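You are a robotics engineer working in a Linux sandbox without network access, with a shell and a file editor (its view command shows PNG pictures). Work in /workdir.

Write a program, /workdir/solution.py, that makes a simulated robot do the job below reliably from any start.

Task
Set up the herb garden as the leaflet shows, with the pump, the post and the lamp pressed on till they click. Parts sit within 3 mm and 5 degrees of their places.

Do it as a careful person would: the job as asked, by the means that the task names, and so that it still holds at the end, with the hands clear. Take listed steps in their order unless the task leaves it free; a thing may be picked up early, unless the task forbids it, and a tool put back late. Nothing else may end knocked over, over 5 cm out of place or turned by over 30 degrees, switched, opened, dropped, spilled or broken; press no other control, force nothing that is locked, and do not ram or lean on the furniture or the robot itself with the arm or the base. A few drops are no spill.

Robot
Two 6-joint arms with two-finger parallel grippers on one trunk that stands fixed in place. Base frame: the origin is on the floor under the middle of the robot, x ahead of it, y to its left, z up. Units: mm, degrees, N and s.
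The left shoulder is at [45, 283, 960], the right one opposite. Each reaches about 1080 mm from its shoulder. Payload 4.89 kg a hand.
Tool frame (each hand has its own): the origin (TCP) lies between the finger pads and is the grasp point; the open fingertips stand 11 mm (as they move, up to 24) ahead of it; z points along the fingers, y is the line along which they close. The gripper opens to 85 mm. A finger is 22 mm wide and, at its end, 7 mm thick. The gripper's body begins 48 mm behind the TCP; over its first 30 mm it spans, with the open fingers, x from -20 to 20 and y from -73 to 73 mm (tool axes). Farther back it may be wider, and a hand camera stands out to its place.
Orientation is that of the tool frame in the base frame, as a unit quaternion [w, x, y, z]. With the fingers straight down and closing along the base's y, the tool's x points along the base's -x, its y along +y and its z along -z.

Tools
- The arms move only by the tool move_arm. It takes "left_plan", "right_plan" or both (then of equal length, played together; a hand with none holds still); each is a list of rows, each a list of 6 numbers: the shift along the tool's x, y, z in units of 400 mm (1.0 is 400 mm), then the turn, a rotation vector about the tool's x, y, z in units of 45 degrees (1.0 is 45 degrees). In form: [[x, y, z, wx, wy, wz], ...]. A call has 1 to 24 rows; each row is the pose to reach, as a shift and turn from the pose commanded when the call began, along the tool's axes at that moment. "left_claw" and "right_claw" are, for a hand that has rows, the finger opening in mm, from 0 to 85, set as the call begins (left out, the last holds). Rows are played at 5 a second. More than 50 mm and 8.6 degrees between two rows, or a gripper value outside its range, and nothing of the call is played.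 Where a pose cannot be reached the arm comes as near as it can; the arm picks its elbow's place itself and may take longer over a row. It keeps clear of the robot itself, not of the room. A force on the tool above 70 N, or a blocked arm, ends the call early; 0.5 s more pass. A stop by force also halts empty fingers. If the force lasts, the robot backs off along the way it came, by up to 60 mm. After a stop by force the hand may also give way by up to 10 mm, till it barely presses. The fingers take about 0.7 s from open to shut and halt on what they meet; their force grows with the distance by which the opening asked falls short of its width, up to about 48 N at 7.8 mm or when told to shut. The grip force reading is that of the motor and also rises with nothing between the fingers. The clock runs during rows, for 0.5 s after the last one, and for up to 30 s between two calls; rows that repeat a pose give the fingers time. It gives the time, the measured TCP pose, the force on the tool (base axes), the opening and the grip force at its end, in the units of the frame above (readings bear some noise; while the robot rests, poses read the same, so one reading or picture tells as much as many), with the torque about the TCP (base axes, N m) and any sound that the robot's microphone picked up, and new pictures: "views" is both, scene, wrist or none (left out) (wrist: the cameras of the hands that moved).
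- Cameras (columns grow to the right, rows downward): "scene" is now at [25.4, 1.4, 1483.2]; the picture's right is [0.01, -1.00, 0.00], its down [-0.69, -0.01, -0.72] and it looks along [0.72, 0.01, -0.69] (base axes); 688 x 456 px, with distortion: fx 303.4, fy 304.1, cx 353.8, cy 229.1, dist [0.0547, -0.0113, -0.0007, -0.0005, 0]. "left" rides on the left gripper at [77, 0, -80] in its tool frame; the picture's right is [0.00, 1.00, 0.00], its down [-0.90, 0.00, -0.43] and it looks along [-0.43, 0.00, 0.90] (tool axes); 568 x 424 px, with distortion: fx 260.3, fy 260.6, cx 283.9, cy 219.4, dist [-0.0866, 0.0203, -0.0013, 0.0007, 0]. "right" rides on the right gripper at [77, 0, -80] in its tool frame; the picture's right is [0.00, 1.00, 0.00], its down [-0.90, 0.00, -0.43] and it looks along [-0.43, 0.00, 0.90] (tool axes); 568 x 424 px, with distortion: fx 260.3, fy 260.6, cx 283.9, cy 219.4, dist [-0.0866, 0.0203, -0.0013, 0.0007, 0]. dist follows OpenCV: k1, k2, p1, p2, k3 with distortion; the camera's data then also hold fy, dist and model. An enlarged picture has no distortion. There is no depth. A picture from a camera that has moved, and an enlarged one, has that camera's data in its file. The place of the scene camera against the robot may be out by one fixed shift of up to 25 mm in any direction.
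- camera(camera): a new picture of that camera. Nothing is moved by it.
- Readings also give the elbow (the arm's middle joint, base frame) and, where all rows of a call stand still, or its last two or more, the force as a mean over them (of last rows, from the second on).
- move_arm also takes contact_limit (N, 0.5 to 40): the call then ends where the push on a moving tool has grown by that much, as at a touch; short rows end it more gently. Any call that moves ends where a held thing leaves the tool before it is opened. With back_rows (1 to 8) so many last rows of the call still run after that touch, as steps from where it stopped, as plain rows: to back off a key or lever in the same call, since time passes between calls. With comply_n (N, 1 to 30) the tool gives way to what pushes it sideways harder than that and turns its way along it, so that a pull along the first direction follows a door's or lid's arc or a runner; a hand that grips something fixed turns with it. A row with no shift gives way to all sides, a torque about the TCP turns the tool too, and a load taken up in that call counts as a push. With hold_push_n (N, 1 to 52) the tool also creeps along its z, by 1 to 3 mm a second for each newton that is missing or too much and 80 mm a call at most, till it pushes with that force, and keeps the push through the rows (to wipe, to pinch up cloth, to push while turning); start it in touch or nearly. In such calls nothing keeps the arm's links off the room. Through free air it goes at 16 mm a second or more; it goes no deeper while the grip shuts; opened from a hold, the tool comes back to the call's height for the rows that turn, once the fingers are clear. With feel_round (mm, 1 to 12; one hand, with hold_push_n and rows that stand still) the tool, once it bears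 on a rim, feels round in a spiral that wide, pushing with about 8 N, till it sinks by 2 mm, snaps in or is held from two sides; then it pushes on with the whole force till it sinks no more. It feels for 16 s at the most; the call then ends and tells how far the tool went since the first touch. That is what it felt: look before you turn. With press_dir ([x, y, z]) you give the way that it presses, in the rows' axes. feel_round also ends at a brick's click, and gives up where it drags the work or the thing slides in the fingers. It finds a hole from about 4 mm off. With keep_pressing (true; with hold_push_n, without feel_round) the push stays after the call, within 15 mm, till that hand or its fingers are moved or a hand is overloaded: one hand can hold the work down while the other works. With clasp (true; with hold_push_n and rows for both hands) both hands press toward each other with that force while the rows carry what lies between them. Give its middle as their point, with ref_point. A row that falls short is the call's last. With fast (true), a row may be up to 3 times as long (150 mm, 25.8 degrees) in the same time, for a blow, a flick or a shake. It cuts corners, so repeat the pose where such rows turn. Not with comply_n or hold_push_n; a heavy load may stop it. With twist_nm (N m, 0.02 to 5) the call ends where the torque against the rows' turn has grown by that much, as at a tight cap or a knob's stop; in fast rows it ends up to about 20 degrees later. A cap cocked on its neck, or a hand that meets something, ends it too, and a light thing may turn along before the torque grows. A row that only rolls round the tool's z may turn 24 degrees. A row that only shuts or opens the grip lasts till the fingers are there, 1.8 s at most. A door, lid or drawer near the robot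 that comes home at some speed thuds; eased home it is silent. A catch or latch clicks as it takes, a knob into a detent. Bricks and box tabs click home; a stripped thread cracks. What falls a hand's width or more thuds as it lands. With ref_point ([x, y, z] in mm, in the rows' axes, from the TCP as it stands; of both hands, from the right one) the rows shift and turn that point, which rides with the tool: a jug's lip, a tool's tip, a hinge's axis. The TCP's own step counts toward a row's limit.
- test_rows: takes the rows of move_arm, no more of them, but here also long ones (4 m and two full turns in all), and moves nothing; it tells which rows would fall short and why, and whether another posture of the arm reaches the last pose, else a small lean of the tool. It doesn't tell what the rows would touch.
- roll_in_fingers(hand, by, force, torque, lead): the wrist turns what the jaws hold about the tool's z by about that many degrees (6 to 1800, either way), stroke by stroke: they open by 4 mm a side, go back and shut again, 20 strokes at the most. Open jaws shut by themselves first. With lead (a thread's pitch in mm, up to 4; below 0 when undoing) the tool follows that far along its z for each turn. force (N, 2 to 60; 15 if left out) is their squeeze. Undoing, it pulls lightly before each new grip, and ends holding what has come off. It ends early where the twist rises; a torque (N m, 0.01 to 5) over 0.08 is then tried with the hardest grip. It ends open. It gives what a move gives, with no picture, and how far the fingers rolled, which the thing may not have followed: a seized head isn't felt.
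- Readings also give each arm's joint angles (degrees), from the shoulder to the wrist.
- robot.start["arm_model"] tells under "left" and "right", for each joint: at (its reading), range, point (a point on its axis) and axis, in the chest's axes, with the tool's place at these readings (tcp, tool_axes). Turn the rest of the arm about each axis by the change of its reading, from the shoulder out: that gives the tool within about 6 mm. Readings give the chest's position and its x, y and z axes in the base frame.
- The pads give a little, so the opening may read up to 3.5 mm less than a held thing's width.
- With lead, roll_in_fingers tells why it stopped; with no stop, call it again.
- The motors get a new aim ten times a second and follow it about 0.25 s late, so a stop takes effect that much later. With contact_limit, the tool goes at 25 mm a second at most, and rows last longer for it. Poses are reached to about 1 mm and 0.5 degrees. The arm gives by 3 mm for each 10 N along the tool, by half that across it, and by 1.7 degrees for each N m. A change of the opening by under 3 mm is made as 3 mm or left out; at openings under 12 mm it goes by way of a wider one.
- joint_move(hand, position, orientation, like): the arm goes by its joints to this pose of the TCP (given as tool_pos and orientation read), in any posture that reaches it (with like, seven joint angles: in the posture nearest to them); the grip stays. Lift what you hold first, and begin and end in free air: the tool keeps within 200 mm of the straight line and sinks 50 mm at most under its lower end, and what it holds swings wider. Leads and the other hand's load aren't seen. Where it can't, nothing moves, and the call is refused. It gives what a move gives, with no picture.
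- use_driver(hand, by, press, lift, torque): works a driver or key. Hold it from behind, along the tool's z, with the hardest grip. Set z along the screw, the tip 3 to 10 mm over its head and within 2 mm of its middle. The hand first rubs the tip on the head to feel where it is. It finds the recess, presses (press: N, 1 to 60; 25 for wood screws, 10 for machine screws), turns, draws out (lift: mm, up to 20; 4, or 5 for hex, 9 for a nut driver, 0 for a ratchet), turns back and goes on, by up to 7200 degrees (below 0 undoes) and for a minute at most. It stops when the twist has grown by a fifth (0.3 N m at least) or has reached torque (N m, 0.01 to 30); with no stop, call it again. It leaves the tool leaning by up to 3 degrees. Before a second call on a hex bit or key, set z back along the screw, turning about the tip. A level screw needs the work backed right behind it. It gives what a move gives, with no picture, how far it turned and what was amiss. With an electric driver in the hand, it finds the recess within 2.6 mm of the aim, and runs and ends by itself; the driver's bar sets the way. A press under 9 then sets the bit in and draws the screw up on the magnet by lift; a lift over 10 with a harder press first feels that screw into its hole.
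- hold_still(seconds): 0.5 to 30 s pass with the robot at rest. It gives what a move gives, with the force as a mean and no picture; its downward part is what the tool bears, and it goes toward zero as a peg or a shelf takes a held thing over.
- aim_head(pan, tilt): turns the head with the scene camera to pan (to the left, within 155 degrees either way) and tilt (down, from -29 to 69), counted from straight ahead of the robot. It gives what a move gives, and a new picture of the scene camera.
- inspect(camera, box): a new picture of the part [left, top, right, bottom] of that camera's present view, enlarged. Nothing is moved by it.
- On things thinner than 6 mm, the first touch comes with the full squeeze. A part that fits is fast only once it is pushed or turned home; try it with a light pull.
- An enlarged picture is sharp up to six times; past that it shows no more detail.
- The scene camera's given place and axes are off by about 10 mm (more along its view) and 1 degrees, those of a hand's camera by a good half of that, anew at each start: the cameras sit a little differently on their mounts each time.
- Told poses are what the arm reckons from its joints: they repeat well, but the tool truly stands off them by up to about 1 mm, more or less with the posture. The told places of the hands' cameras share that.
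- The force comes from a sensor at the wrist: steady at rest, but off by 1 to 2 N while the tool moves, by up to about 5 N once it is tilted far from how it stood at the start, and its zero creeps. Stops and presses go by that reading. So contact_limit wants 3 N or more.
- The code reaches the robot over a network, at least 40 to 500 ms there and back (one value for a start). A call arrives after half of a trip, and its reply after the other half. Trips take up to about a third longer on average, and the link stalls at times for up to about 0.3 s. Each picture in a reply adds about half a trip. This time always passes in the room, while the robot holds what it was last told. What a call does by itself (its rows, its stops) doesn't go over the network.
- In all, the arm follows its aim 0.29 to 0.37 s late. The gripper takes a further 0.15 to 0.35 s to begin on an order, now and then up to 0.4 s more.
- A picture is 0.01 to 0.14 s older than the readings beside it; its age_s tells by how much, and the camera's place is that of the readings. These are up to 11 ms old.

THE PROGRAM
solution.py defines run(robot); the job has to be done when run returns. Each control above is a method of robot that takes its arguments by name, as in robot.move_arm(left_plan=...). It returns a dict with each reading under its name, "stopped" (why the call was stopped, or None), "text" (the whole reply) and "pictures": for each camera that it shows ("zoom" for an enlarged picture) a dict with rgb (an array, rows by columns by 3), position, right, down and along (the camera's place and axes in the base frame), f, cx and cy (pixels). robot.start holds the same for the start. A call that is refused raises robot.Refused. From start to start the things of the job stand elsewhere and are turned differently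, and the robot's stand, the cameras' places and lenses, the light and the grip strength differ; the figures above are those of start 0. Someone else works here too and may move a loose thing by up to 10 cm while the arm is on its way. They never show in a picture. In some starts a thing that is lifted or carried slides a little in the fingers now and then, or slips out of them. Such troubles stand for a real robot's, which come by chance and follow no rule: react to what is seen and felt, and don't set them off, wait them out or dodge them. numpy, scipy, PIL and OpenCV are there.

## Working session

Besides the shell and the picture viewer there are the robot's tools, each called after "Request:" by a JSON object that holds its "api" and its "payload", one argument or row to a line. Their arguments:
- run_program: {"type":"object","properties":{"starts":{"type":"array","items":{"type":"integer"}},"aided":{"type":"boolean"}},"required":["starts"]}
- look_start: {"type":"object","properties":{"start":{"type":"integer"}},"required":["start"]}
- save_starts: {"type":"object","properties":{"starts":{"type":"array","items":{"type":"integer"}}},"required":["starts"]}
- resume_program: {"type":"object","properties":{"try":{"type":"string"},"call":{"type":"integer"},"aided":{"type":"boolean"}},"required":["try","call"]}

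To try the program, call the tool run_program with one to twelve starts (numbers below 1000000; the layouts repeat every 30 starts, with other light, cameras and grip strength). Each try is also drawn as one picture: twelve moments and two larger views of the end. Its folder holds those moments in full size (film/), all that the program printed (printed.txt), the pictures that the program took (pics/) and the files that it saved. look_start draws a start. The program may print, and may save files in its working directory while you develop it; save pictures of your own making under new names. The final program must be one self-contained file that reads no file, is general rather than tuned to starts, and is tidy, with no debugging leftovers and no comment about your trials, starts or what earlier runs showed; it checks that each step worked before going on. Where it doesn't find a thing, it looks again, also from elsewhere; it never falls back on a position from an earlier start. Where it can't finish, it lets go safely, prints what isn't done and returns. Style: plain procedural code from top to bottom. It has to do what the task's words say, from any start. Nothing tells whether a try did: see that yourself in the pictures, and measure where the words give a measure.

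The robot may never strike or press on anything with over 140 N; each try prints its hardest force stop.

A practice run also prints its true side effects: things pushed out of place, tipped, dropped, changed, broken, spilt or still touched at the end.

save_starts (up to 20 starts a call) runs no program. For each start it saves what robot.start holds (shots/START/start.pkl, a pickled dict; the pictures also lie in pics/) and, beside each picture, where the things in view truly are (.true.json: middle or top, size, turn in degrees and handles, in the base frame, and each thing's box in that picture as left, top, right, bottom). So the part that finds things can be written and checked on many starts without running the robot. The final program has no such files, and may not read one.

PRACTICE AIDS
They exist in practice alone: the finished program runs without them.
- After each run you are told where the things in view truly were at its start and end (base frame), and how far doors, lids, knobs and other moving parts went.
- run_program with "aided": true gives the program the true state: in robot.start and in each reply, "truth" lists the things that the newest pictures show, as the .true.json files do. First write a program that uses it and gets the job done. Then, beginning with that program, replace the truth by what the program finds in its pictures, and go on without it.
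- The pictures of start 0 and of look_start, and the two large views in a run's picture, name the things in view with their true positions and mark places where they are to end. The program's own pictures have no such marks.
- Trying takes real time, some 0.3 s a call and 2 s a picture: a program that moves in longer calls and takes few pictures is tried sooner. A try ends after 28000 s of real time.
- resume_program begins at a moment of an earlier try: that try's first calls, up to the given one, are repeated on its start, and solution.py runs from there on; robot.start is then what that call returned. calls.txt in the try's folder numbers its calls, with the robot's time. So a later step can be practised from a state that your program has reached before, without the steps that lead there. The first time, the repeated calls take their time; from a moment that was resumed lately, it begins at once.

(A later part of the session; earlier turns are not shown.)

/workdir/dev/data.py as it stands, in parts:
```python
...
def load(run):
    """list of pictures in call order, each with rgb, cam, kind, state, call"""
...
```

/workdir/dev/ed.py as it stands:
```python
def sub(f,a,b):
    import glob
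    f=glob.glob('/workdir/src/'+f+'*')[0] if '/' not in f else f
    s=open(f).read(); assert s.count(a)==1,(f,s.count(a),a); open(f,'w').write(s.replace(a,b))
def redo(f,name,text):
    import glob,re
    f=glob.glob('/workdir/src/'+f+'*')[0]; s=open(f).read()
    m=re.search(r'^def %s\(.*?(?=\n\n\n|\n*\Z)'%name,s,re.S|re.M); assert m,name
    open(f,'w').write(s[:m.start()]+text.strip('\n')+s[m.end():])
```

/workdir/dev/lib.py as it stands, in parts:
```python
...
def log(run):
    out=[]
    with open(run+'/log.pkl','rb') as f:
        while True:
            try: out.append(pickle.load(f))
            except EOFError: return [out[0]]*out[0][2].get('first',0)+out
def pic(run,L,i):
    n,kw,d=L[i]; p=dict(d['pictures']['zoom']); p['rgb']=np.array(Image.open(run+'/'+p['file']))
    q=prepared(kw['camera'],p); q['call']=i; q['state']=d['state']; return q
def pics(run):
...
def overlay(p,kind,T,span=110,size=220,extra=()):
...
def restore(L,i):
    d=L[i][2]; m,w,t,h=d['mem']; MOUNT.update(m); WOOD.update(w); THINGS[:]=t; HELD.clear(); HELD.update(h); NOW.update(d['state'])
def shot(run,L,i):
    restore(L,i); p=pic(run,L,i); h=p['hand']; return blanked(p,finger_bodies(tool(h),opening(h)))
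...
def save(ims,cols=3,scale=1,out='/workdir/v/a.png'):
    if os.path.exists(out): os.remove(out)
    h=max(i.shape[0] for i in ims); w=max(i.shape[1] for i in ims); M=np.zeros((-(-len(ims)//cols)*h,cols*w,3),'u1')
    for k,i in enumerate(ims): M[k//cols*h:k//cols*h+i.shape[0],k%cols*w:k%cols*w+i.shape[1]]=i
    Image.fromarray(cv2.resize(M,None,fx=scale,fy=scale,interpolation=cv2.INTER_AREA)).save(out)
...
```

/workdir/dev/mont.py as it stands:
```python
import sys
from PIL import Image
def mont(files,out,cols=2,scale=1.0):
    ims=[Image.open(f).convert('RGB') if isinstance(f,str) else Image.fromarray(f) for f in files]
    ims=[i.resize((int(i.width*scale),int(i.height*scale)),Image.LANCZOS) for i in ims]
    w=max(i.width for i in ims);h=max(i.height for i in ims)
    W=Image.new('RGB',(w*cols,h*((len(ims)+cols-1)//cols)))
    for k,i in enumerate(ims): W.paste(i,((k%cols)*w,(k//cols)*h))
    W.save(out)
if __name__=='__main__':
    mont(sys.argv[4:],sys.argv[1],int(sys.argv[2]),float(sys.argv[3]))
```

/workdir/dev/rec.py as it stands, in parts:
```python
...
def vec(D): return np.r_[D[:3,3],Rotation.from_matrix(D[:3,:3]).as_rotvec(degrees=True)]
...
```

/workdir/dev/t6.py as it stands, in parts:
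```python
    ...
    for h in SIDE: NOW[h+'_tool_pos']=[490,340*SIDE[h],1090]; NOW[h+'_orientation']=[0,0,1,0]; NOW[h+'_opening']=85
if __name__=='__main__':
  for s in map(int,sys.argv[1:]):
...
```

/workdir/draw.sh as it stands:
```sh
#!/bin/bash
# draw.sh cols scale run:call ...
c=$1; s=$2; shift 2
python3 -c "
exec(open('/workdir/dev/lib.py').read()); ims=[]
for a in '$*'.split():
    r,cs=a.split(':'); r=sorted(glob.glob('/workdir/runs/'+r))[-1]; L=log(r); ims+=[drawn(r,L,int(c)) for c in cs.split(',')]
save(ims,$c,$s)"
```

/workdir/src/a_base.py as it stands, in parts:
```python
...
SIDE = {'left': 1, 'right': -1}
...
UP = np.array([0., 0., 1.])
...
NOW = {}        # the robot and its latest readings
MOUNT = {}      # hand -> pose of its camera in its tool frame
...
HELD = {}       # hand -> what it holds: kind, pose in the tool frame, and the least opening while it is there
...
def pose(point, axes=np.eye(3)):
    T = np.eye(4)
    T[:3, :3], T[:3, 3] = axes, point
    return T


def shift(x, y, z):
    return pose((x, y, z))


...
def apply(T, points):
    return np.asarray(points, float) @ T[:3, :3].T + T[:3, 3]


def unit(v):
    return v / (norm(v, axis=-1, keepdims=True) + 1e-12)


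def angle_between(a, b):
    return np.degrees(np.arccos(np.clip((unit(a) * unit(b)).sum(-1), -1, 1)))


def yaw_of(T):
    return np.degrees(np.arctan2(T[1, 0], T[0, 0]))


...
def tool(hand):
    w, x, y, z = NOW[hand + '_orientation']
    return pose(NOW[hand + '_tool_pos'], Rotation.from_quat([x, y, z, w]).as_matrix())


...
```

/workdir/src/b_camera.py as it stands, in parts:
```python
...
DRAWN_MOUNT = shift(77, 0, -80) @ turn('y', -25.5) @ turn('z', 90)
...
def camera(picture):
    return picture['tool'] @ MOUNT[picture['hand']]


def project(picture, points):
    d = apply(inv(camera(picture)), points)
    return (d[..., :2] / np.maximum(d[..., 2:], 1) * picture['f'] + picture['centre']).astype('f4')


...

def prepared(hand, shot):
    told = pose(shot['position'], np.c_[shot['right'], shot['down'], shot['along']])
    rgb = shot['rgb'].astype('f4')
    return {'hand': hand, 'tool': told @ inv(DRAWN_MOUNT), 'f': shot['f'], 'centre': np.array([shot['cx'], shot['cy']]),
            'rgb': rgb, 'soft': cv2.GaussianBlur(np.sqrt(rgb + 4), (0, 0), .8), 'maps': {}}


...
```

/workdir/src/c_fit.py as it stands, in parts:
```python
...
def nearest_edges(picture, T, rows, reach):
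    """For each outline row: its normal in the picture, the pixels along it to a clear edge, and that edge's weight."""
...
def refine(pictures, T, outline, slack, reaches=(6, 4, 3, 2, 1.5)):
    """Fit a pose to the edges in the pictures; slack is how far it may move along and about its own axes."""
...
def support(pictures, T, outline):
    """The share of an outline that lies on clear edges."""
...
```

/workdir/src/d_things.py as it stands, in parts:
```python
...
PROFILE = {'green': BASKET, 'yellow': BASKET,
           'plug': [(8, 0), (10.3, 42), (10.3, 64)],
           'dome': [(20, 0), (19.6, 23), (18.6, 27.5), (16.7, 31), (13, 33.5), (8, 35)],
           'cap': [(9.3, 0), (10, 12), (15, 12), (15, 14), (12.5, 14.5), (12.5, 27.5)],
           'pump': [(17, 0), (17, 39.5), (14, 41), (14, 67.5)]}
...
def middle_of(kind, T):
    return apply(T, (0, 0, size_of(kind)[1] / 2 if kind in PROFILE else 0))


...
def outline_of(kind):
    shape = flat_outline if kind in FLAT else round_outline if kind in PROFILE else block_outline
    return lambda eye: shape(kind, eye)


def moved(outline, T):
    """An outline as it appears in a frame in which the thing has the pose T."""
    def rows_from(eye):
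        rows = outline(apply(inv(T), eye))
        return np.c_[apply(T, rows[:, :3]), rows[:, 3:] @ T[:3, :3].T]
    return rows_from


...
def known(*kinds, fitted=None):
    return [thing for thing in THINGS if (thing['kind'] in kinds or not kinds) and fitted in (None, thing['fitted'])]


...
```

```bash
cd /workdir && export OMP_NUM_THREADS=1 && ./draw.sh 3 0.75 023_start29:175,259,449 023_start2:175 2>&1 | tail -3; ls runs/023_start29 | grep zoom | tr '\n' ' ' | cut -c1-1800
```

```text
  File "<string>", line 79, in drawn
  File "<string>", line 13, in pic
KeyError: 'zoom'
p003_zoom.png p005_zoom.png p007_zoom.png p009_zoom.png p011_zoom.png p013_zoom.png p017_zoom.png p019_zoom.png p021_zoom.png p023_zoom.png p026_zoom.png p029_zoom.png p034_zoom.png p037_zoom.png p039_zoom.png p049_zoom.png p051_zoom.png p054_zoom.png p056_zoom.png p058_zoom.png p063_zoom.png p065_zoom.png p067_zoom.png p074_zoom.png p076_zoom.png p080_zoom.png p085_zoom.png p087_zoom.png p089_zoom.png p095_zoom.png p098_zoom.png p103_zoom.png p106_zoom.png p108_zoom.png p114_zoom.png p116_zoom.png p121_zoom.png p123_zoom.png p125_zoom.png p131_zoom.png p134_zoom.png p139_zoom.png p142_zoom.png p144_zoom.png p150_zoom.png p153_zoom.png p158_zoom.png p161_zoom.png p163_zoom.png p169_zoom.png p171_zoom.png p176_zoom.png p179_zoom.png p181_zoom.png p185_zoom.png p187_zoom.png p189_zoom.png p194_zoom.png p196_zoom.png p198_zoom.png p209_zoom.png p211_zoom.png p214_zoom.png p216_zoom.png p221_zoom.png p223_zoom.png p225_zoom.png p229_zoom.png p231_zoom.png p233_zoom.png p238_zoom.png p240_zoom.png p242_zoom.png p248_zoom.png p255_zoom.png p260_zoom.png p263_zoom.png p265_zoom.png p269_zoom.png p271_zoom.png p273_zoom.png p279_zoom.png p286_zoom.png p291_zoom.png p293_zoom.png p295_zoom.png p299_zoom.png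 p301_zoom.png p303_zoom.png p309_zoom.png p316_zoom.png p321_zoom.png p323_zoom.png p325_zoom.png p331_zoom.png p338_zoom.png p343_zoom.png p345_zoom.png p347_zoom.png p351_zoom.png p353_zoom.png p355_zoom.png p360_zoom.png p362_zoom.png p364_zoom.png p370_zoom.png p377_zoom.png p382_zoom.png p385_zoom.png p387_zoom.png p392_zoom.png p400_zoom.png p405_zoom.png p407_zoom.png p409_zoom.png p415_zoom.png p422_zoom.png p427_zoom.png p430_zoom.png p432_zoom.png p438_zoom.png p445_zoom.png p450_zoom.png p457_zoom.png p459_zoom.png p462_zoom.png p464_zoom.png p467_zoom.png p469_zoo
```

```bash
cd /workdir && export OMP_NUM_THREADS=1 && ./draw.sh 3 0.8 023_start29:176,260,450,291,158,343
```

```text
(no output)
```

View /workdir/v/a.png

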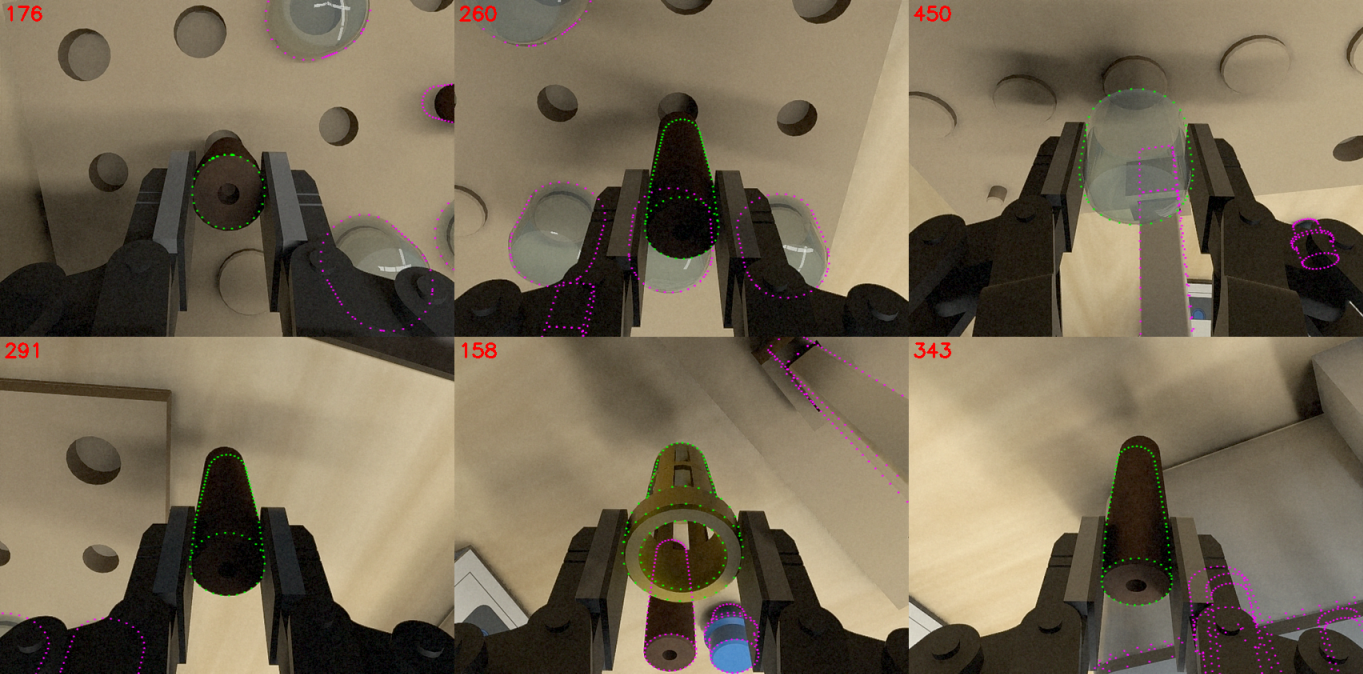

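```bash
cd /workdir && export OMP_NUM_THREADS=1 && cat > dev/h1.py <<'E'
exec(open('/workdir/dev/lib.py').read())
import copy
D=[]
for run in sys.argv[1:]:
    run='/workdir/runs/'+run; L=log(run); first={}
    for i,(n,kw,d) in enumerate(L):
        held=d['mem'][3]
        for h in SIDE:
            if h not in held: first.pop(h,None)
            elif h not in first: first[h]=(copy.deepcopy(held[h]),i)
        if n=='inspect' and kw['camera'] in held:
            h=kw['camera']; D.append((run,i,h,first[h][0],first[h][1]))
pickle.dump(D,open('/workdir/dev/held.pkl','wb'))
from collections import Counter
print(Counter(d[3]['kind'] for d in D))
seen=set()
for run,i,h,ld,g in D:
    if (run,g) in seen: continue
    seen.add((run,g)); print(run[-11:],i,h[0],ld['kind'],'%.0f'%angle_between(ld['pose'][:3,2],-UP),np.round(ld['pose'][:3,3],0),end=' | ')
E
python3 dev/h1.py 021_start2 021_start29 023_start2 023_start9 023_start29
```

```text
Counter({'plug': 95, 'dome': 44, 'green': 36, 'yellow': 24, 'pump': 19, 'deck': 15, 'post': 12, 'lamp': 8, 'cap': 6})
/021_start2 40 r pump 90 [16. -0. 15.] | /021_start2 53 l pump 0 [ 0.  0. 73.] | /021_start2 81 l deck 0 [-26.   0.  28.] | /021_start2 111 r green 0 [ 0. -0. 71.] | /021_start2 128 r green 0 [ 1.  0. 70.] | /021_start2 154 r green 12 [10.  0. 71.] | /021_start2 172 r yellow 12 [10.  0. 70.] | /021_start2 189 r yellow 0 [-0. -0. 71.] | /021_start2 206 r plug 0 [ 0.  1. 77.] | /021_start2 225 r plug 0 [-0.  0. 77.] | /021_start2 242 r plug 12 [-10.   0.  77.] | /021_start2 264 r plug 12 [11.  0. 77.] | /021_start2 292 r plug 0 [ 0. -0. 78.] | /021_start2 312 r plug 66 [19.  0. 31.] | /021_start2 367 r plug 168 [-3. -0. 10.] | /021_start2 387 r plug 78 [21. -0. 25.] | /021_start2 400 l plug 36 [33.  0. 69.] | 021_start29 34 r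 pump 24 [21.  0. 70.] | /023_start2 38 r pump 90 [17.  0. 15.] | /023_start2 52 l pump 0 [ 0. -0. 74.] | /023_start2 80 l deck 0 [-26.  -0.  28.] | /023_start2 103 r green 0 [ 0.  0. 71.] | /023_start2 120 r green 0 [ 1. -0. 71.] | /023_start2 138 r green 12 [-10.   0.  71.] | /023_start2 157 r yellow 12 [10.  0. 71.] | /023_start2 175 r yellow 0 [ 1.  0. 71.] | /023_start2 192 r plug 0 [-0.  0. 72.] | /023_start2 214 r plug 0 [-0. -0. 73.] | /023_start2 236 r plug 12 [-11.   0.  72.] | /023_start2 259 r plug 12 [10.  0. 72.] | /023_start2 290 r plug 0 [ 1. -0. 72.] | /023_start2 312 r dome 1 [ 0.  0. 31.] | /023_start2 335 r dome 0 [-0. -0. 31.] | /023_start2 357 r dome 12 [-1. -0. 32.] | /023_start2 379 r dome 0 [ 0. -0. 31.] | /023_start2 403 r dome 0 [ 0. -0. 31.] | /023_start2 425 r cap 12 [ 4.  0. 41.] | /023_start2 446 r post 12 [ 40.  -1. 197.] | /023_start9 40 r pump 90 [17.  0. 14.] | /023_start9 64 r pump 78 [17. -0. 20.] | /023_start9 78 l pump 0 [ 0. -0. 73.] | /023_start9 104 l deck 0 [-26.  -0.  28.] | /023_start9 128 r green 0 [ 1. -0. 71.] | /023_start9 146 r green 0 [ 0. -0. 71.] | /023_start9 163 r green 0 [-0. -0. 71.] | /023_start9 182 r yellow 0 [-0.  0. 71.] | /023_start9 199 r yellow 0 [ 0.  0. 71.] | /023_start9 218 r plug 12 [10. -0. 71.] | /023_start9 241 r plug 0 [ 1.  0. 72.] | /023_start9 263 r plug 0 [ 0.  0. 73.] | /023_start9 286 r plug 0 [-0. -0. 73.] | /023_start9 316 r plug 0 [ 0. -0. 72.] | /023_start9 339 r dome 0 [-0. -0. 31.] | /023_start9 362 r dome 0 [ 0. -0. 31.] | /023_start9 384 r dome 0 [ 0. -0. 30.] | /023_start9 407 r dome 0 [ 0. -0. 31.] | /023_start9 428 r dome 0 [-0.  0. 31.] | /023_start9 451 r cap 12 [ 4.  0. 42.] | /023_start9 472 r post 0 [ -1.   0. 201.] | /023_start9 501 l lamp 0 [76. -0.  6.] | 023_start29 34 r pump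 24 [21.  0. 70.] | 023_start29 63 l deck 0 [-26.  -0.  28.] | 023_start29 85 r green 24 [20. -0. 68.] | 023_start29 103 r green 12 [10.  0. 71.] | 023_start29 121 r green 0 [-0. -0. 71.] | 023_start29 139 r yellow 24 [20.  0. 68.] | 023_start29 158 r yellow 0 [-0. -0. 71.] | 023_start29 176 r plug 24 [-20.  -0.  70.] | 023_start29 221 r plug 24 [-20.   0.  70.] | 023_start29 260 r plug 0 [-0.  0. 73.] | 023_start29 291 r plug 0 [ 0.  0. 73.] | 023_start29 321 r plug 24 [20.  0. 70.] | 023_start29 343 r plug 12 [11. -0. 71.] | 023_start29 382 r dome 12 [-3.  0. 32.] | 023_start29 405 r dome 0 [ 0. -0. 31.] | 023_start29 427 r dome 0 [-0. -0. 31.] | 023_start29 450 r dome 12 [ 2.  0. 32.] | 023_start29 487 r dome 12 [ 2. -0. 32.] | 023_start29 507 r dome 12 [ 2.  0. 32.] | 023_start29 527 r dome 12 [ 2.  0. 32.] | 023_start29 547 r dome 12 [ 2.  0. 32.] | 
```

```bash
cd /workdir && export OMP_NUM_THREADS=1 && cat > dev/h2.py <<'E'
exec(open('/workdir/dev/lib.py').read())
D=pickle.load(open('/workdir/dev/held.pkl','rb')); LL={}
def getL(run):
    if run not in LL: LL[run]=log(run)
    return LL[run]
def item(d):
    run,i,h,ld,g=d; L=getL(run); p=shot(run,L,i); HELD[h]=dict(ld); return p
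def view(p,kind,T,size=230,span=75,extra=()):
    q=dict(p,rgb=255*(p['rgb']/255)**.6); return overlay(q,kind,T,span,size,extra)
if __name__=='__main__':
    ims=[]; seen=set()
    for d in D:
        if d[3]['kind']==sys.argv[1] and (d[0],d[4]) not in seen and '023' in d[0]:
            seen.add((d[0],d[4])); p=item(d); im=view(p,d[3]['kind'],p['tool']@d[3]['pose']); ims.append(cv2.putText(im,d[0][-2:]+' %d'%d[1],(5,15),0,.5,(255,0,0),1))
    save(ims,6,1)
E
python3 dev/h2.py plug
```

```text
(no output)
```

View /workdir/v/a.png

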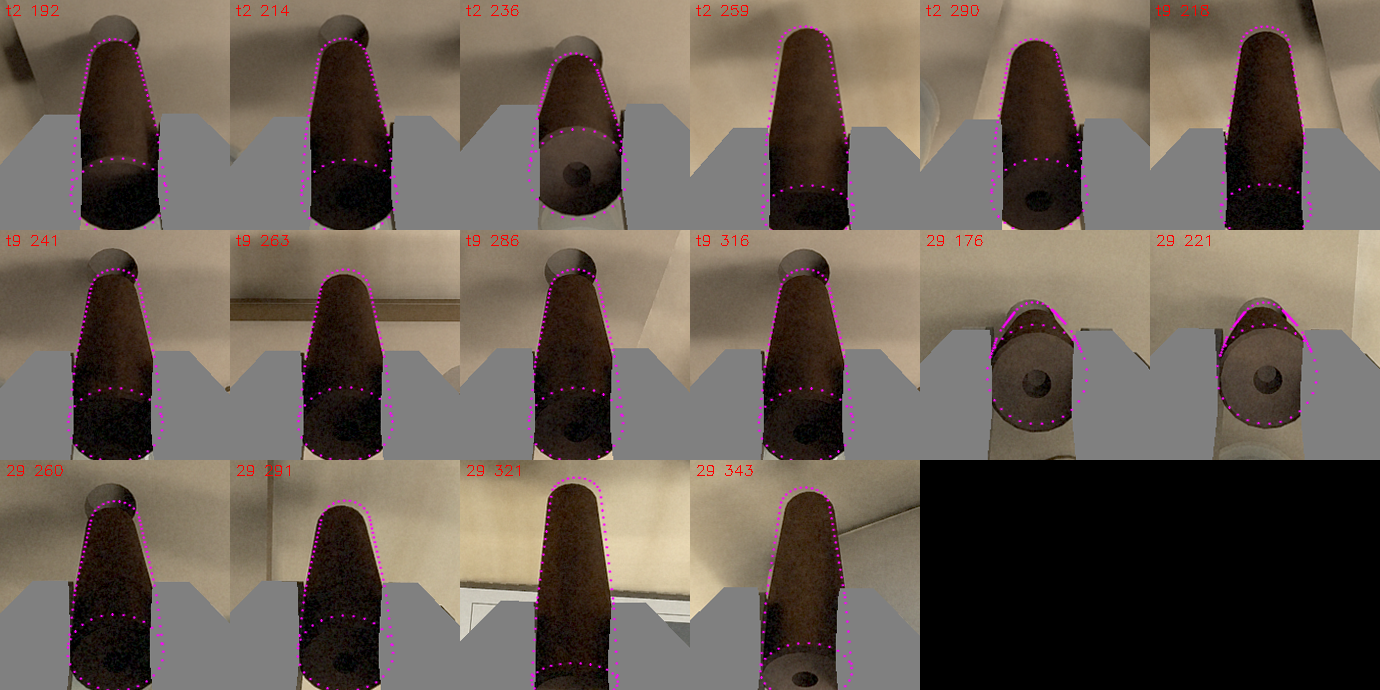

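```bash
cd /workdir && export OMP_NUM_THREADS=1 && cat > dev/h3.py <<'E'
__name__='x'; exec(open('/workdir/dev/h2.py').read())
def half(p,k):
    rgb=cv2.resize(p['rgb'],None,fx=k,fy=k,interpolation=cv2.INTER_AREA)
    return dict(p,rgb=rgb,soft=cv2.GaussianBlur(np.sqrt(rgb+4),(0,0),.8),f=p['f']*k,centre=(p['centre']+.5)*k-.5,maps={})
kind=sys.argv[1]; seen=set(); S=[]
for d in D:
    if d[3]['kind']==kind and (d[0],d[4]) not in seen and '023' in d[0] and abs(d[3]['pose'][2,2])>.8:
        seen.add((d[0],d[4])); p=item(d); S.append((half(p,.6),d[3]['pose'],MOUNT[d[2]],d[2]))
def score():
    out=[];mv=[]
    for p,H,M,h in S:
        MOUNT[h]=M; pads=shift(0,0,15); o=moved(outline_of(kind),inv(pads)@H)
        T=refine([p],p['tool']@pads,o,(.4,.3,.4,.3,.5,.1),(6,4,3,2,1.5)); out.append(support([p],T,o)); mv.append(vec(inv(p['tool']@pads)@T))
    return '%.3f'%np.mean(out),np.mean(mv,0),np.std(mv,0)
print([t['size'] for t in tr(0,sys.argv[2])][:1])
for prof in eval(sys.argv[3]):
    PROFILE[kind]=prof; print(prof,*score())
E
python3 dev/h3.py plug plug "[[(a,0),(b,z),(c,64)] for a,b,z,c in [(8,10.3,42,10.3),(7.5,10.3,42,10.3),(7,10.3,42,10.3),(6.5,10.3,42,10.3),(7,10,42,10),(7,10.3,46,10.3),(7,10.3,38,10.3),(7,10.6,42,10.6),(7,10.3,50,10.3),(7,9.3,42,10.5),(7,10.6,50,10.6)]]"
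```

```text
[[21.0, 21.0, 64.0]]
[(8, 0), (10.3, 42), (10.3, 64)] 0.499 [-0.12  0.01 -0.07 -0.01 -0.08  0.  ] [0.16 0.15 0.11 0.1  0.08 0.  ]
[(7.5, 0), (10.3, 42), (10.3, 64)] 0.570 [-0.11  0.   -0.07 -0.01 -0.09  0.  ] [0.16 0.19 0.12 0.13 0.07 0.  ]
[(7, 0), (10.3, 42), (10.3, 64)] 0.572 [-0.08 -0.01 -0.05  0.01 -0.07 -0.  ] [0.16 0.15 0.12 0.1  0.09 0.  ]
[(6.5, 0), (10.3, 42), (10.3, 64)] 0.545 [-0.02 -0.02 -0.02  0.02 -0.   -0.  ] [0.17 0.09 0.12 0.05 0.1  0.  ]
[(7, 0), (10, 42), (10, 64)] 0.528 [-0.07 -0.02 -0.04  0.01 -0.06 -0.  ] [0.14 0.12 0.11 0.08 0.09 0.  ]
[(7, 0), (10.3, 46), (10.3, 64)] 0.544 [-0.08 -0.02 -0.05  0.01 -0.07 -0.  ] [0.16 0.12 0.12 0.08 0.09 0.  ]
[(7, 0), (10.3, 38), (10.3, 64)] 0.573 [-0.09 -0.01 -0.05  0.   -0.07 -0.  ] [0.16 0.14 0.12 0.1  0.09 0.  ]
[(7, 0), (10.6, 42), (10.6, 64)] 0.578 [-0.08 -0.   -0.05  0.   -0.07 -0.  ] [0.14 0.15 0.1  0.1  0.1  0.  ]
[(7, 0), (10.3, 50), (10.3, 64)] 0.519 [-0.08 -0.02 -0.05  0.01 -0.07 -0.  ] [0.16 0.09 0.12 0.06 0.08 0.  ]
[(7, 0), (9.3, 42), (10.5, 64)] 0.480 [-0.06 -0.01 -0.04  0.   -0.06 -0.  ] [0.14 0.05 0.11 0.04 0.07 0.  ]
[(7, 0), (10.6, 50), (10.6, 64)] 0.550 [-0.08 -0.02 -0.05  0.01 -0.07 -0.  ] [0.14 0.12 0.11 0.08 0.09 0.  ]
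```

```bash
cd /workdir && export OMP_NUM_THREADS=1 && cat > dev/h4.py <<'E'
__name__='x'; exec(open('/workdir/dev/h2.py').read())
kind=sys.argv[1]; seen=set(); R={}; F=[]
for d in D:
    if d[3]['kind'] in kind.split(',') and (d[0],d[4]) not in seen and '023' in d[0] and abs(d[3]['pose'][2,2])>.8:
        seen.add((d[0],d[4])); p=item(d); T=p['tool']@d[3]['pose']; eye=apply(inv(T),camera(p)[:3,3]); k=d[3]['kind']
        rad,hei=np.transpose(PROFILE[k]); az=np.arctan2(eye[1],eye[0])
        if norm(eye[:2])<40: continue
        for z in range(2,int(hei[-1]),4):
            r=np.interp(z,hei,rad); sl=(np.interp(z+.5,hei,rad)-np.interp(z-.5,hei,rad))
            c=(r+sl*(eye[2]-z))/norm(eye[:2]); o=[]
            if abs(c)>=1: continue
            for s in(1,-1):
                a=az+s*np.arccos(c); e=np.array([np.cos(a),np.sin(a),0]); P=r*e+z*UP
                rows=np.r_[P,unit(UP+sl*e)][None]; n,off,w,sn=nearest_edges(p,T,rows,6)
                g=(project(p,apply(T,P+e))-project(p,apply(T,P)))@n[0]
                if w[0]>.7: o.append(off[0]/g)
            if len(o)==2: R.setdefault(z,[]).append(r+np.mean(o))
        e=np.array([np.cos(az),np.sin(az),0]); P=rad[0]*e; n,off,w,sn=nearest_edges(p,T,np.r_[P,np.cross(UP,e)][None],8)
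        F.append(rad[0]+off[0]/((project(p,apply(T,P+e))-project(p,apply(T,P)))@n[0]))
for z in sorted(R): print(z,'%.2f(%.2f) n%d sd%.2f'%(np.median(R[z]),np.interp(z,hei,rad),len(R[z]),np.std(R[z])),end=' | ')
print('\nfoot',np.array(F))
E
for k in plug green,yellow dome pump cap; do echo $k; python3 dev/h4.py $k; done
```

```text
plug
2 7.78(8.11) n14 sd0.14 | 6 8.10(8.33) n14 sd0.09 | 10 8.33(8.55) n14 sd0.09 | 14 8.56(8.77) n14 sd0.09 | 18 8.79(8.99) n14 sd0.09 | 22 9.01(9.20) n14 sd0.09 | 26 9.22(9.42) n14 sd0.09 | 30 9.45(9.64) n14 sd0.09 | 34 9.64(9.86) n12 sd0.09 | 38 9.88(10.08) n5 sd0.06 | 
foot [7.17 7.06 7.45 7.09 7.37 6.11 6.17 6.26 6.31 5.9  8.37 6.08 5.38 6.29]
green,yellow
2 10.13(9.86) n15 sd0.34 | 6 10.50(10.17) n15 sd0.44 | 10 10.69(10.49) n15 sd0.44 | 14 11.13(10.81) n15 sd0.37 | 18 11.34(11.12) n15 sd0.35 | 22 11.69(11.44) n15 sd0.48 | 26 11.96(11.76) n14 sd0.30 | 30 12.09(12.07) n14 sd0.32 | 34 12.70(12.39) n14 sd0.60 | 38 12.69(12.71) n5 sd0.54 | 42 12.72(13.03) n7 sd0.54 | 46 13.10(13.34) n11 sd0.46 | 
foot [ 9.47  8.97 10.41 10.18  9.69  8.23  9.67  9.04  9.33  9.42  7.69  7.66  8.62  7.7   9.81]
dome
30 15.99(17.24) n3 sd0.47 | 
foot [18.99 21.31 21.16 19.77 20.79 17.62 18.29 17.87 17.8  18.71 20.46 18.03 20.71 18.56 18.35 18.55 18.51 18.34]
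pump
2 17.34(17.00) n3 sd0.33 | 6 17.63(17.00) n3 sd0.16 | 10 17.61(17.00) n3 sd0.21 | 14 17.59(17.00) n3 sd0.50 | 18 17.58(17.00) n3 sd0.39 | 22 17.59(17.00) n3 sd0.22 | 26 17.51(17.00) n3 sd0.17 | 30 17.41(17.00) n3 sd0.19 | 34 17.00(17.00) n3 sd0.06 | 38 16.97(17.00) n2 sd0.14 | 42 13.81(14.00) n1 sd0.00 | 
foot [17.01 15.94 14.58]
cap
2 9.68(9.42) n2 sd0.19 | 10 9.42(9.88) n2 sd0.19 | 
foot [7.55 6.8 ]
```

```bash
cd /workdir && export OMP_NUM_THREADS=1 && cat > dev/h5.py <<'E'
__name__='x'; exec(open('/workdir/dev/h2.py').read())
seen=set()
for run,i,h,ld,g in D:
    if (run,g) in seen or '023' not in run or ld['kind'] not in('plug','green','yellow','dome'): continue
    seen.add((run,g)); L=getL(run); s=int(run.split('start')[1])
    restore(L,g-1); Tt=tool(h); T=Tt@ld['pose']; m=middle_of(ld['kind'],T)
    c=min((np.array(t['centre']) for t in TR[s]),key=lambda c:norm(c-m))
    if norm(c-m)<6: print(s,ld['kind'][:4],'base',np.round(m-c,1),'tool',np.round((m-c)@Tt[:3,:3],1)[:2],'yaw %.0f lean %.0f'%(yaw_of(Tt),angle_between(Tt[:3,2],-UP)))
E
python3 dev/h5.py; for r in 2 9 29; do grep match_f runs/023_start$r/trace.txt; done
```

```text
2 gree base [-0.5  0.5  1.2] tool [0.5 0.5] yaw -180 lean 0
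2 gree base [-0.4 -0.2  1.1] tool [ 0.4 -0.1] yaw -165 lean 0
2 gree base [ 0.1 -0.8  1.1] tool [-0.1 -0.7] yaw 165 lean 12
2 yell base [ 0.8 -0.1 -0.3] tool [-0.7  0.1] yaw 165 lean 12
2 yell base [-0.3 -0.9  0.9] tool [ 0.3 -0.9] yaw -180 lean 1
2 plug base [-0.2 -0.2  0.4] tool [ 0.1 -0.3] yaw 165 lean 0
2 plug base [-0.3 -0.1  0.5] tool [ 0.3 -0.1] yaw 180 lean 0
2 plug base [ 0.1 -1.1  0.7] tool [ 0.1 -1.1] yaw 180 lean 12
2 plug base [ 0.3 -0.9 -0.1] tool [-0.4 -0.8] yaw 165 lean 13
2 plug base [ 0.5 -0.5 -0.5] tool [-0.3 -0.6] yaw -165 lean 1
2 dome base [-0.1 -0.8  1.1] tool [ 0.8 -0.3] yaw -120 lean 1
2 dome base [-0.2 -0.7  1.1] tool [-0.5 -0.5] yaw 120 lean 0
2 dome base [ 0.1 -0.6  1.4] tool [-0.2 -0.4] yaw 135 lean 12
2 dome base [-0.4  0.9  1.2] tool [0.9 0.3] yaw 135 lean 0
2 dome base [ 0.5 -0.2  0.8] tool [-0.5 -0.2] yaw 180 lean 1
9 gree base [-1.   0.6 -0.7] tool [1.  0.6] yaw 180 lean 1
9 gree base [-0.9 -0.2 -0.3] tool [0.8 0.5] yaw -135 lean 1
9 gree base [-1.2  0.1 -0.3] tool [0.7 0.9] yaw -135 lean 0
9 yell base [-1.2 -0.  -0.6] tool [ 1.1 -0.3] yaw 165 lean 0
9 yell base [-1.1 -0.3 -0.4] tool [ 1.1 -0.3] yaw -180 lean 0
9 plug base [-1.3 -0.  -0.9] tool [ 1.4 -0.4] yaw 165 lean 13
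9 plug base [-1.1  0.5 -0.8] tool [1.1 0.5] yaw -180 lean 0
9 plug base [-0.9 -0.1 -0.7] tool [ 0.9 -0.1] yaw -180 lean 0
9 plug base [-1.1  0.6 -0.9] tool [0.9 0.9] yaw -165 lean 0
9 plug base [-1.3 -0.1 -0.8] tool [ 1.3 -0.1] yaw 180 lean 0
9 dome base [-1.8  0.6 -0.6] tool [ 1.8 -0.4] yaw 150 lean 0
9 dome base [-1.4  0.7 -0.6] tool [1.4 0.7] yaw 180 lean 0
9 dome base [-1.4 -0.5 -1. ] tool [ 1.4 -0.5] yaw 180 lean 0
9 dome base [-1.3  1.3 -0.2] tool [ 1.8 -0. ] yaw 135 lean 0
9 dome base [-1.6 -0.1 -0.3] tool [ 1.6 -0.1] yaw 180 lean 0
29 gree base [-2.   1.5 -0.5] tool [2.  1.5] yaw 180 lean 24
29 gree base [-0.9  1.  -1. ] tool [1.5 0.4] yaw 150 lean 12
29 gree base [-1.5 -0.  -0.4] tool [1.4 0.4] yaw -165 lean 0
29 yell base [-1.3  1.1 -0.7] tool [1.7 0.7] yaw 165 lean 24
29 yell base [-1.5  0.6 -0.8] tool [0.2 1.6] yaw -120 lean 0
29 plug base [-1.5  1.1 -0.7] tool [1.1 1.1] yaw -180 lean 24
29 plug base [-0.9  0.8 -0.5] tool [0.4 1. ] yaw -165 lean 24
29 plug base [-1.9  1.9 -0.7] tool [1.4 2.3] yaw -165 lean 0
29 plug base [-1.1  1.1 -1. ] tool [0.8 1.4] yaw -165 lean 0
29 plug base [-1.   1.1 -1.3] tool [1.4 1.1] yaw -180 lean 25
29 dome base [-1.5  0.9  0.1] tool [0.  1.8] yaw -120 lean 12
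29 dome base [-2.   0.6  0.5] tool [2.  0.6] yaw -180 lean 0
29 dome base [-1.6  2.5  0.1] tool [ 3.  -0.1] yaw 120 lean 0
29 dome base [-1.   1.6  0.3] tool [0.9 1.6] yaw -180 lean 12
  4    5 =match_fingers 0.99 
 17   25 =match_fingers 0.91 
  4    5 =match_fingers 0.98 
 17   30 =match_fingers 0.91 
  4    4 =match_fingers 0.93 
 18   27 =match_fingers 0.98 
```

```bash
cd /workdir && export OMP_NUM_THREADS=1 && cat > dev/h6.py <<'E'
__name__='x'; exec(open('/workdir/dev/h2.py').read())
ims=[]
for run,calls in (('023_start29',(255,286,116,153,400)),('023_start9',(236,258,141,357,379))):
  run='/workdir/runs/'+run; L=getL(run); s=int(run.split('start')[1])
  for c in calls:
    while L[c][0]!='inspect': c-=1
    p=shot(run,L,c); a=tool('right'); restore(L,c+1)
    t=min(known(*PROFILE,fitted=False),key=lambda t:norm(t['pose'][:2,3]-a[:2,3])); ims.append(view(p,t['kind'],t['pose'],270,60))
    j=c+1
    while 'right' not in L[j][2]['mem'][3]: j+=1
    restore(L,j-1); print(c,t['kind'],'pic tool',vec(inv(a)@p['tool']),'H',HELD.get('right') or L[j][2]['mem'][3]['right']['pose'][:3,3], 'in hover',(inv(a)@t['pose'])[:3,3],L[c][2]['pictures']['zoom'].get('age_s'))
save(ims,5,1)
E
python3 dev/h6.py
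```

```text
255 plug pic tool [ 0.97  1.38  0.14 -0.01  0.08  0.02] H [-0.26  0.31 73.28] in hover [  0.53  -0.87 126.48] 0.087
286 plug pic tool [ 0.95  1.07 -0.14 -0.03  0.14  0.07] H [ 0.03  0.37 73.15] in hover [ -0.2   -1.78 127.44] 0.084
116 green pic tool [ 1.05  1.37  0.11 -0.05  0.06  0.04] H [-0.27 -0.22 70.96] in hover [  0.12   0.   125.66] 0.084
153 yellow pic tool [-0.19  1.56  0.08 -0.05  0.03  0.07] H [-0.46 -0.27 71.37] in hover [  0.63   0.14 125.48] 0.085
400 dome pic tool [ 1.31  0.87 -0.49 -0.07  0.01  0.11] H [ 0.41 -0.11 30.7 ] in hover [-0.69 -0.11 85.3 ] 0.098
236 plug pic tool [ 0.77  0.69 -0.03 -0.05 -0.06 -0.07] H [ 0.55  0.05 72.32] in hover [  0.03   0.63 127.63] 0.049
258 plug pic tool [ 0.59  0.09 -0.12  0.05  0.05  0.05] H [ 0.02  0.03 72.84] in hover [ -0.89  -0.74 127.84] 0.029
141 green pic tool [ 0.22  0.91 -0.09  0.11 -0.04  0.03] H [ 0.04 -0.18 70.61] in hover [  0.26  -1.51 125.7 ] 0.055
357 dome pic tool [ 0.4   0.61 -0.4  -0.06 -0.15  0.02] H [ 0.36 -0.08 31.27] in hover [ 1.46  0.25 85.77] 0.028
379 dome pic tool [ 0.54  0.56  0.05 -0.07 -0.07  0.  ] H [ 0.28 -0.04 30.31] in hover [ 1.6  -0.97 86.11] 0.053
```

View /workdir/v/a.png

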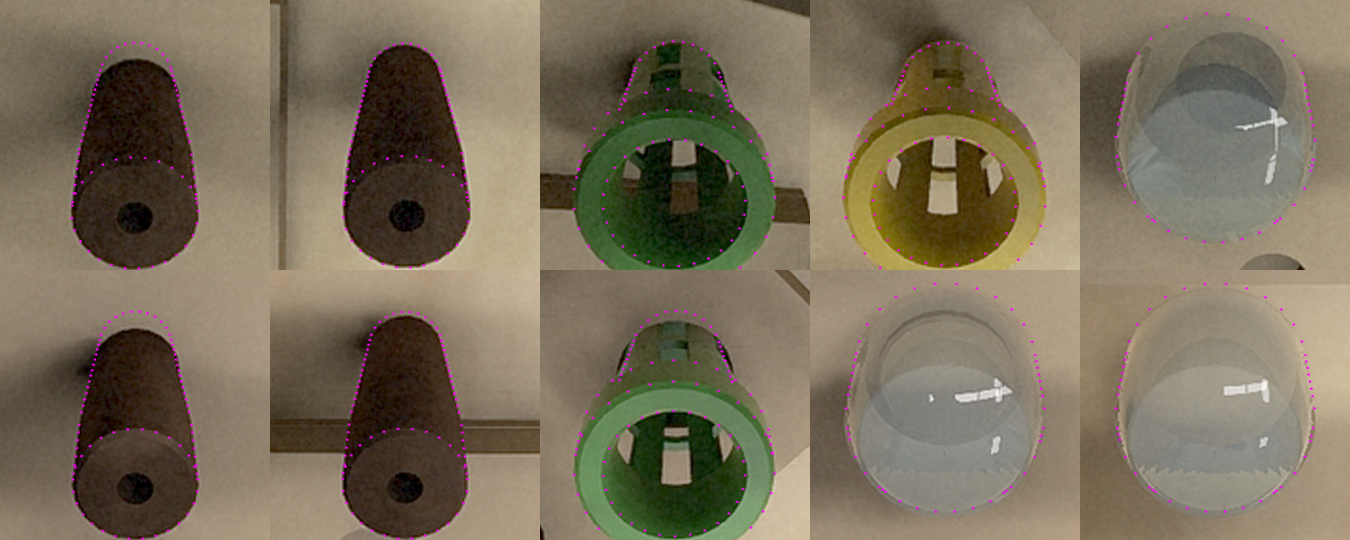

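```bash
cd /workdir && export OMP_NUM_THREADS=1 && cat > dev/h7.py <<'E'
__name__='x'; exec(open('/workdir/dev/h2.py').read())
for run in ('023_start29','023_start9','023_start2'):
  run='/workdir/runs/'+run; L=getL(run); print(run, [k for k in L[255 if '29' in run else 3][2] if k not in('state','mem')])
  for h in SIDE:
    R=[]
    for i,(n,kw,d) in enumerate(L):
        if n=='inspect' and kw['camera']==h:
            NOW.update(d['state']); z=d['pictures']['zoom']; T=pose(z['position'],np.c_[z['right'],z['down'],z['along']])@inv(DRAWN_MOUNT); a=tool(h)
            R.append(np.r_[i,a[:3,3],(T-a)[:3,3],vec(inv(a)@T)[3:]])
    R=np.array(R); print(h,R[:,4:].mean(0),R[:,4:].std(0))
    if '29' in run and h=='right': print(R[::9])
E
python3 dev/h7.py
```

```text
/workdir/runs/023_start29 ['stopped', 'text', '1.98 times; it has an f, cx and cy of its own', 'pictures', 'first']
left [-0.12  0.35  0.1   0.02  0.04  0.03] [0.12 0.22 0.15 0.06 0.06 0.05]
right [-1.27  0.88 -0.02 -0.03  0.04  0.03] [0.19 0.19 0.19 0.06 0.06 0.05]
[[   3.    659.8  -129.9  1039.8    -1.44    0.77    0.03   -0.17    0.15    0.01]
 [  39.    864.1   146.9   835.5    -1.18    0.86    0.13   -0.05    0.06    0.02]
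 [ 108.    760.6   100.8   911.2    -1.17    0.61    0.19   -0.06    0.05   -0.02]
 [ 142.    802.    145.7   929.1    -1.05    1.      0.16   -0.12    0.04    0.03]
 [ 176.    750.   -291.    836.6    -1.54    0.84   -0.08   -0.06    0.07    0.04]
 [ 209.    856.1   -75.2   948.9    -1.74    0.73    0.21    0.03    0.07    0.07]
 [ 233.    850.7    88.1   920.7    -1.33    1.     -0.     -0.01    0.12   -0.02]
 [ 269.    766.6   102.9   934.2    -1.23    1.09    0.14   -0.08    0.01    0.02]
 [ 301.    681.4   110.7   942.5    -1.      0.85    0.09   -0.03    0.11    0.09]
 [ 343.    855.8    16.2   831.9    -1.38    1.02    0.05   -0.05    0.07    0.05]
 [ 370.    724.4   148.9   921.4    -1.3     1.02    0.13   -0.08   -0.06    0.1 ]
 [ 409.    767.5   101.9   879.8    -1.52    0.79   -0.01    0.02    0.16   -0.01]
 [ 457.    825.4  -266.   1003.7    -1.24    0.73   -0.39    0.05    0.16    0.04]
 [ 477.    783.7  -198.7  1112.8    -1.31    0.77   -0.14    0.08    0.05   -0.01]
 [ 514.    903.   -298.7  1004.     -1.09    1.11   -0.4    -0.08    0.1     0.07]
 [ 547.    960.   -299.    791.1    -1.24    0.74    0.08   -0.03    0.05    0.03]]
/workdir/runs/023_start9 ['stopped', 'text', '1.34 times; it has an f, cx and cy of its own', 'pictures', 'first']
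left [ 0.25  0.1  -1.3  -0.01  0.01  0.01] [0.69 0.54 0.33 0.08 0.09 0.09]
right [-0.66  0.46  0.08 -0.02 -0.06  0.01] [0.17 0.19 0.19 0.07 0.06 0.05]
/workdir/runs/023_start2 ['stopped', 'text', '1.34 times; it has an f, cx and cy of its own', 'pictures', 'first']
left [-0.09 -0.19  0.09 -0.01 -0.01 -0.02] [0.25 0.17 0.13 0.05 0.04 0.05]
right [ 0.24 -1.04  0.03  0.01 -0.01 -0.04] [0.16 0.16 0.15 0.05 0.04 0.04]
```

```bash
cd /workdir && export OMP_NUM_THREADS=1 && cat > dev/h7.py <<'E'
__name__='x'; exec(open('/workdir/dev/h2.py').read())
run='/workdir/runs/023_start9'; L=getL(run); h='left'
for i,(n,kw,d) in enumerate(L):
    if n=='inspect' and kw['camera']==h:
        NOW.update(d['state']); z=d['pictures']['zoom']; T=pose(z['position'],np.c_[z['right'],z['down'],z['along']])@inv(DRAWN_MOUNT); a=tool(h)
        if i<30 or 65<i<85 or i>495: print(i,a[:3,3],'%.0f'%yaw_of(a),(T-a)[:3,3],vec(inv(a)@T))
print(z,NOW['left_tool_pos'],NOW['left_orientation'])
E
python3 dev/h7.py
```

```text
16 [ 659.4  129.9 1040.7] -180 [ 0.76  0.27 -1.41] [-1.07  0.28  1.19 -0.07 -0.03 -0.  ]
19 [ 698.8  369.8 1093.4] 180 [ 1.27  0.25 -1.11] [-1.02  0.25  1.34 -0.03 -0.02  0.02]
21 [ 773.2  324.4 1085. ] -120 [ 0.41  1.26 -1.17] [-1.18  0.28  1.28  0.06 -0.11  0.02]
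23 [ 773.7  416.4 1085.1] 120 [ 0.18 -0.55 -1.26] [-0.46 -0.12  1.3  -0.08  0.04 -0.02]
25 [ 715.8  135.7 1154.1] 160 [ 1.48 -0.15 -0.53] [-0.88  0.37  1.26 -0.03 -0.    0.04]
69 [ 780.7 -111.5 1016. ] 156 [ 0.83 -1.1  -0.64] [-0.95  0.    1.18 -0.   -0.07  0.14]
71 [ 779.6 -134.8  988.6] 155 [ 0.76 -0.98 -1.05] [-0.73  0.29  1.42 -0.09  0.06  0.05]
78 [ 780.3 -157.1  959.4] 155 [ 0.82 -1.01 -0.79] [-0.87  0.14  1.24 -0.05 -0.02  0.03]
80 [811.2 -22.1 857. ] 172 [ 0.93  0.44 -1.45] [-0.86  0.57  1.45 -0.02 -0.13 -0.03]
82 [812.  -21.7 837.8] 172 [ 0.85  0.03 -1.24] [-0.85  0.14  1.23 -0.   -0.07  0.05]
496 [971.1 427.6 827. ] -175 [ 0.84  0.4  -1.08] [-0.7   0.32  1.2  -0.14 -0.08  0.03]
501 [970.3 428.  802.9] -175 [ 0.8   0.37 -1.13] [-0.65  0.3   1.24  0.04 -0.12  0.08]
504 [ 661.4   -3.8 1060.2] 37 [-0.8   0.17 -1.8 ] [-0.54 -0.59  1.8   0.03  0.12  0.04]
506 [ 717.5  -10.9 1034.7] 29 [-0.35  0.53 -1.25] [-0.2  -0.35  1.34 -0.1   0.16 -0.03]
509 [ 729.6   43.2 1042.3] 180 [ 0.84  0.41 -1.16] [-0.84  0.41  1.16 -0.11 -0.11 -0.05]
512 [ 662.5   -5.3 1060.3] 37 [-0.34  0.06 -1.52] [-0.24 -0.23  1.52 -0.02  0.13  0.05]
514 [ 716.8  -11.7 1034.5] 29 [-0.15  0.16 -1.58] [-0.25  0.13  1.57  0.07  0.1   0.02]
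517 [ 730.2   42.4 1041.3] 180 [ 0.92  0.41 -0.68] [-0.91  0.42  0.68 -0.06  0.29 -0.33]
520 [ 661.5   -3.6 1041.1] 37 [-0.68 -0.57 -1.63] [-0.9   0.07  1.62  0.03  0.15 -0.05]
{'position': array([ 722.8,   40.4, 1120.1]), 'right': array([ 0.6 , -0.8 , -0.02]), 'down': array([-0.72, -0.55,  0.42]), 'along': array([-0.35, -0.24, -0.91]), 'f': 234.9, 'cx': 284.7, 'cy': 216.4, 'age_s': 0.041, 'file': 'p520_zoom.png'} [661.5, -3.6, 1041.1] [-0.009, 0.949, 0.315, 0.0]
```

```bash
cd /workdir && export OMP_NUM_THREADS=1 && python3 - <<'E'
exec(open('/workdir/dev/ed.py').read())
redo('b','prepared','''
def prepared(hand, shot):
    rgb = shot['rgb'].astype('f4')
    return {'hand': hand, 'tool': tool(hand), 'f': shot['f'], 'centre': np.array([shot['cx'], shot['cy']]),
            'rgb': rgb, 'soft': cv2.GaussianBlur(np.sqrt(rgb + 4), (0, 0), .8), 'maps': {}}
''')
sub('/workdir/dev/lib.py',"    q=prepared(kw['camera'],p); q['call']=i;","    NOW.update(d['state']); q=prepared(kw['camera'],p); q['told']=pose(p['position'],np.c_[p['right'],p['down'],p['along']])@inv(DRAWN_MOUNT); q['call']=i;")
sub('/workdir/dev/h1.py',"            elif h not in first: first[h]=(copy.deepcopy(held[h]),i)","""            elif h not in first:
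                ld=copy.deepcopy(held[h]); j=i-1
                while L[j][0]!='inspect': j-=1
                if int(run.split('/')[-1][:3])<=23:
                    q=pic(run,L,j); off=(q['told']-q['tool'])[:3,3]; NOW.update(L[i-1][2]['state']); e=tool(h)[:3,:3].T@off; ld['pose'][[0,2],3]-=e[[0,2]]
                first[h]=(ld,i)""")
E
python3 dev/h1.py 021_start2 021_start29 023_start2 023_start9 023_start29 | head -1; for k in plug green,yellow dome pump cap; do echo $k; python3 dev/h4.py $k | tail -1; done; python3 dev/h2.py dome
```

```text
Counter({'plug': 95, 'dome': 44, 'green': 36, 'yellow': 24, 'pump': 19, 'deck': 15, 'post': 12, 'lamp': 8, 'cap': 6})
plug
foot [6.63 6.83 7.1  6.83 7.35 6.8  6.91 6.79 6.92 6.96 6.88 6.96 6.78 6.3 ]
green,yellow
foot [ 9.1   8.78  9.71  9.79  9.33  8.63  9.83  9.26 10.17 10.32  9.28  9.13  9.69  9.    9.64]
dome
foot [19.67 20.33 21.92 18.78 20.12 18.46 18.47 18.37 18.6  19.39 20.61 19.1  18.27 19.66 19.65 19.9  19.62 19.65]
pump
foot [17.13 15.77 15.5 ]
cap
foot [7.69 7.67]
```

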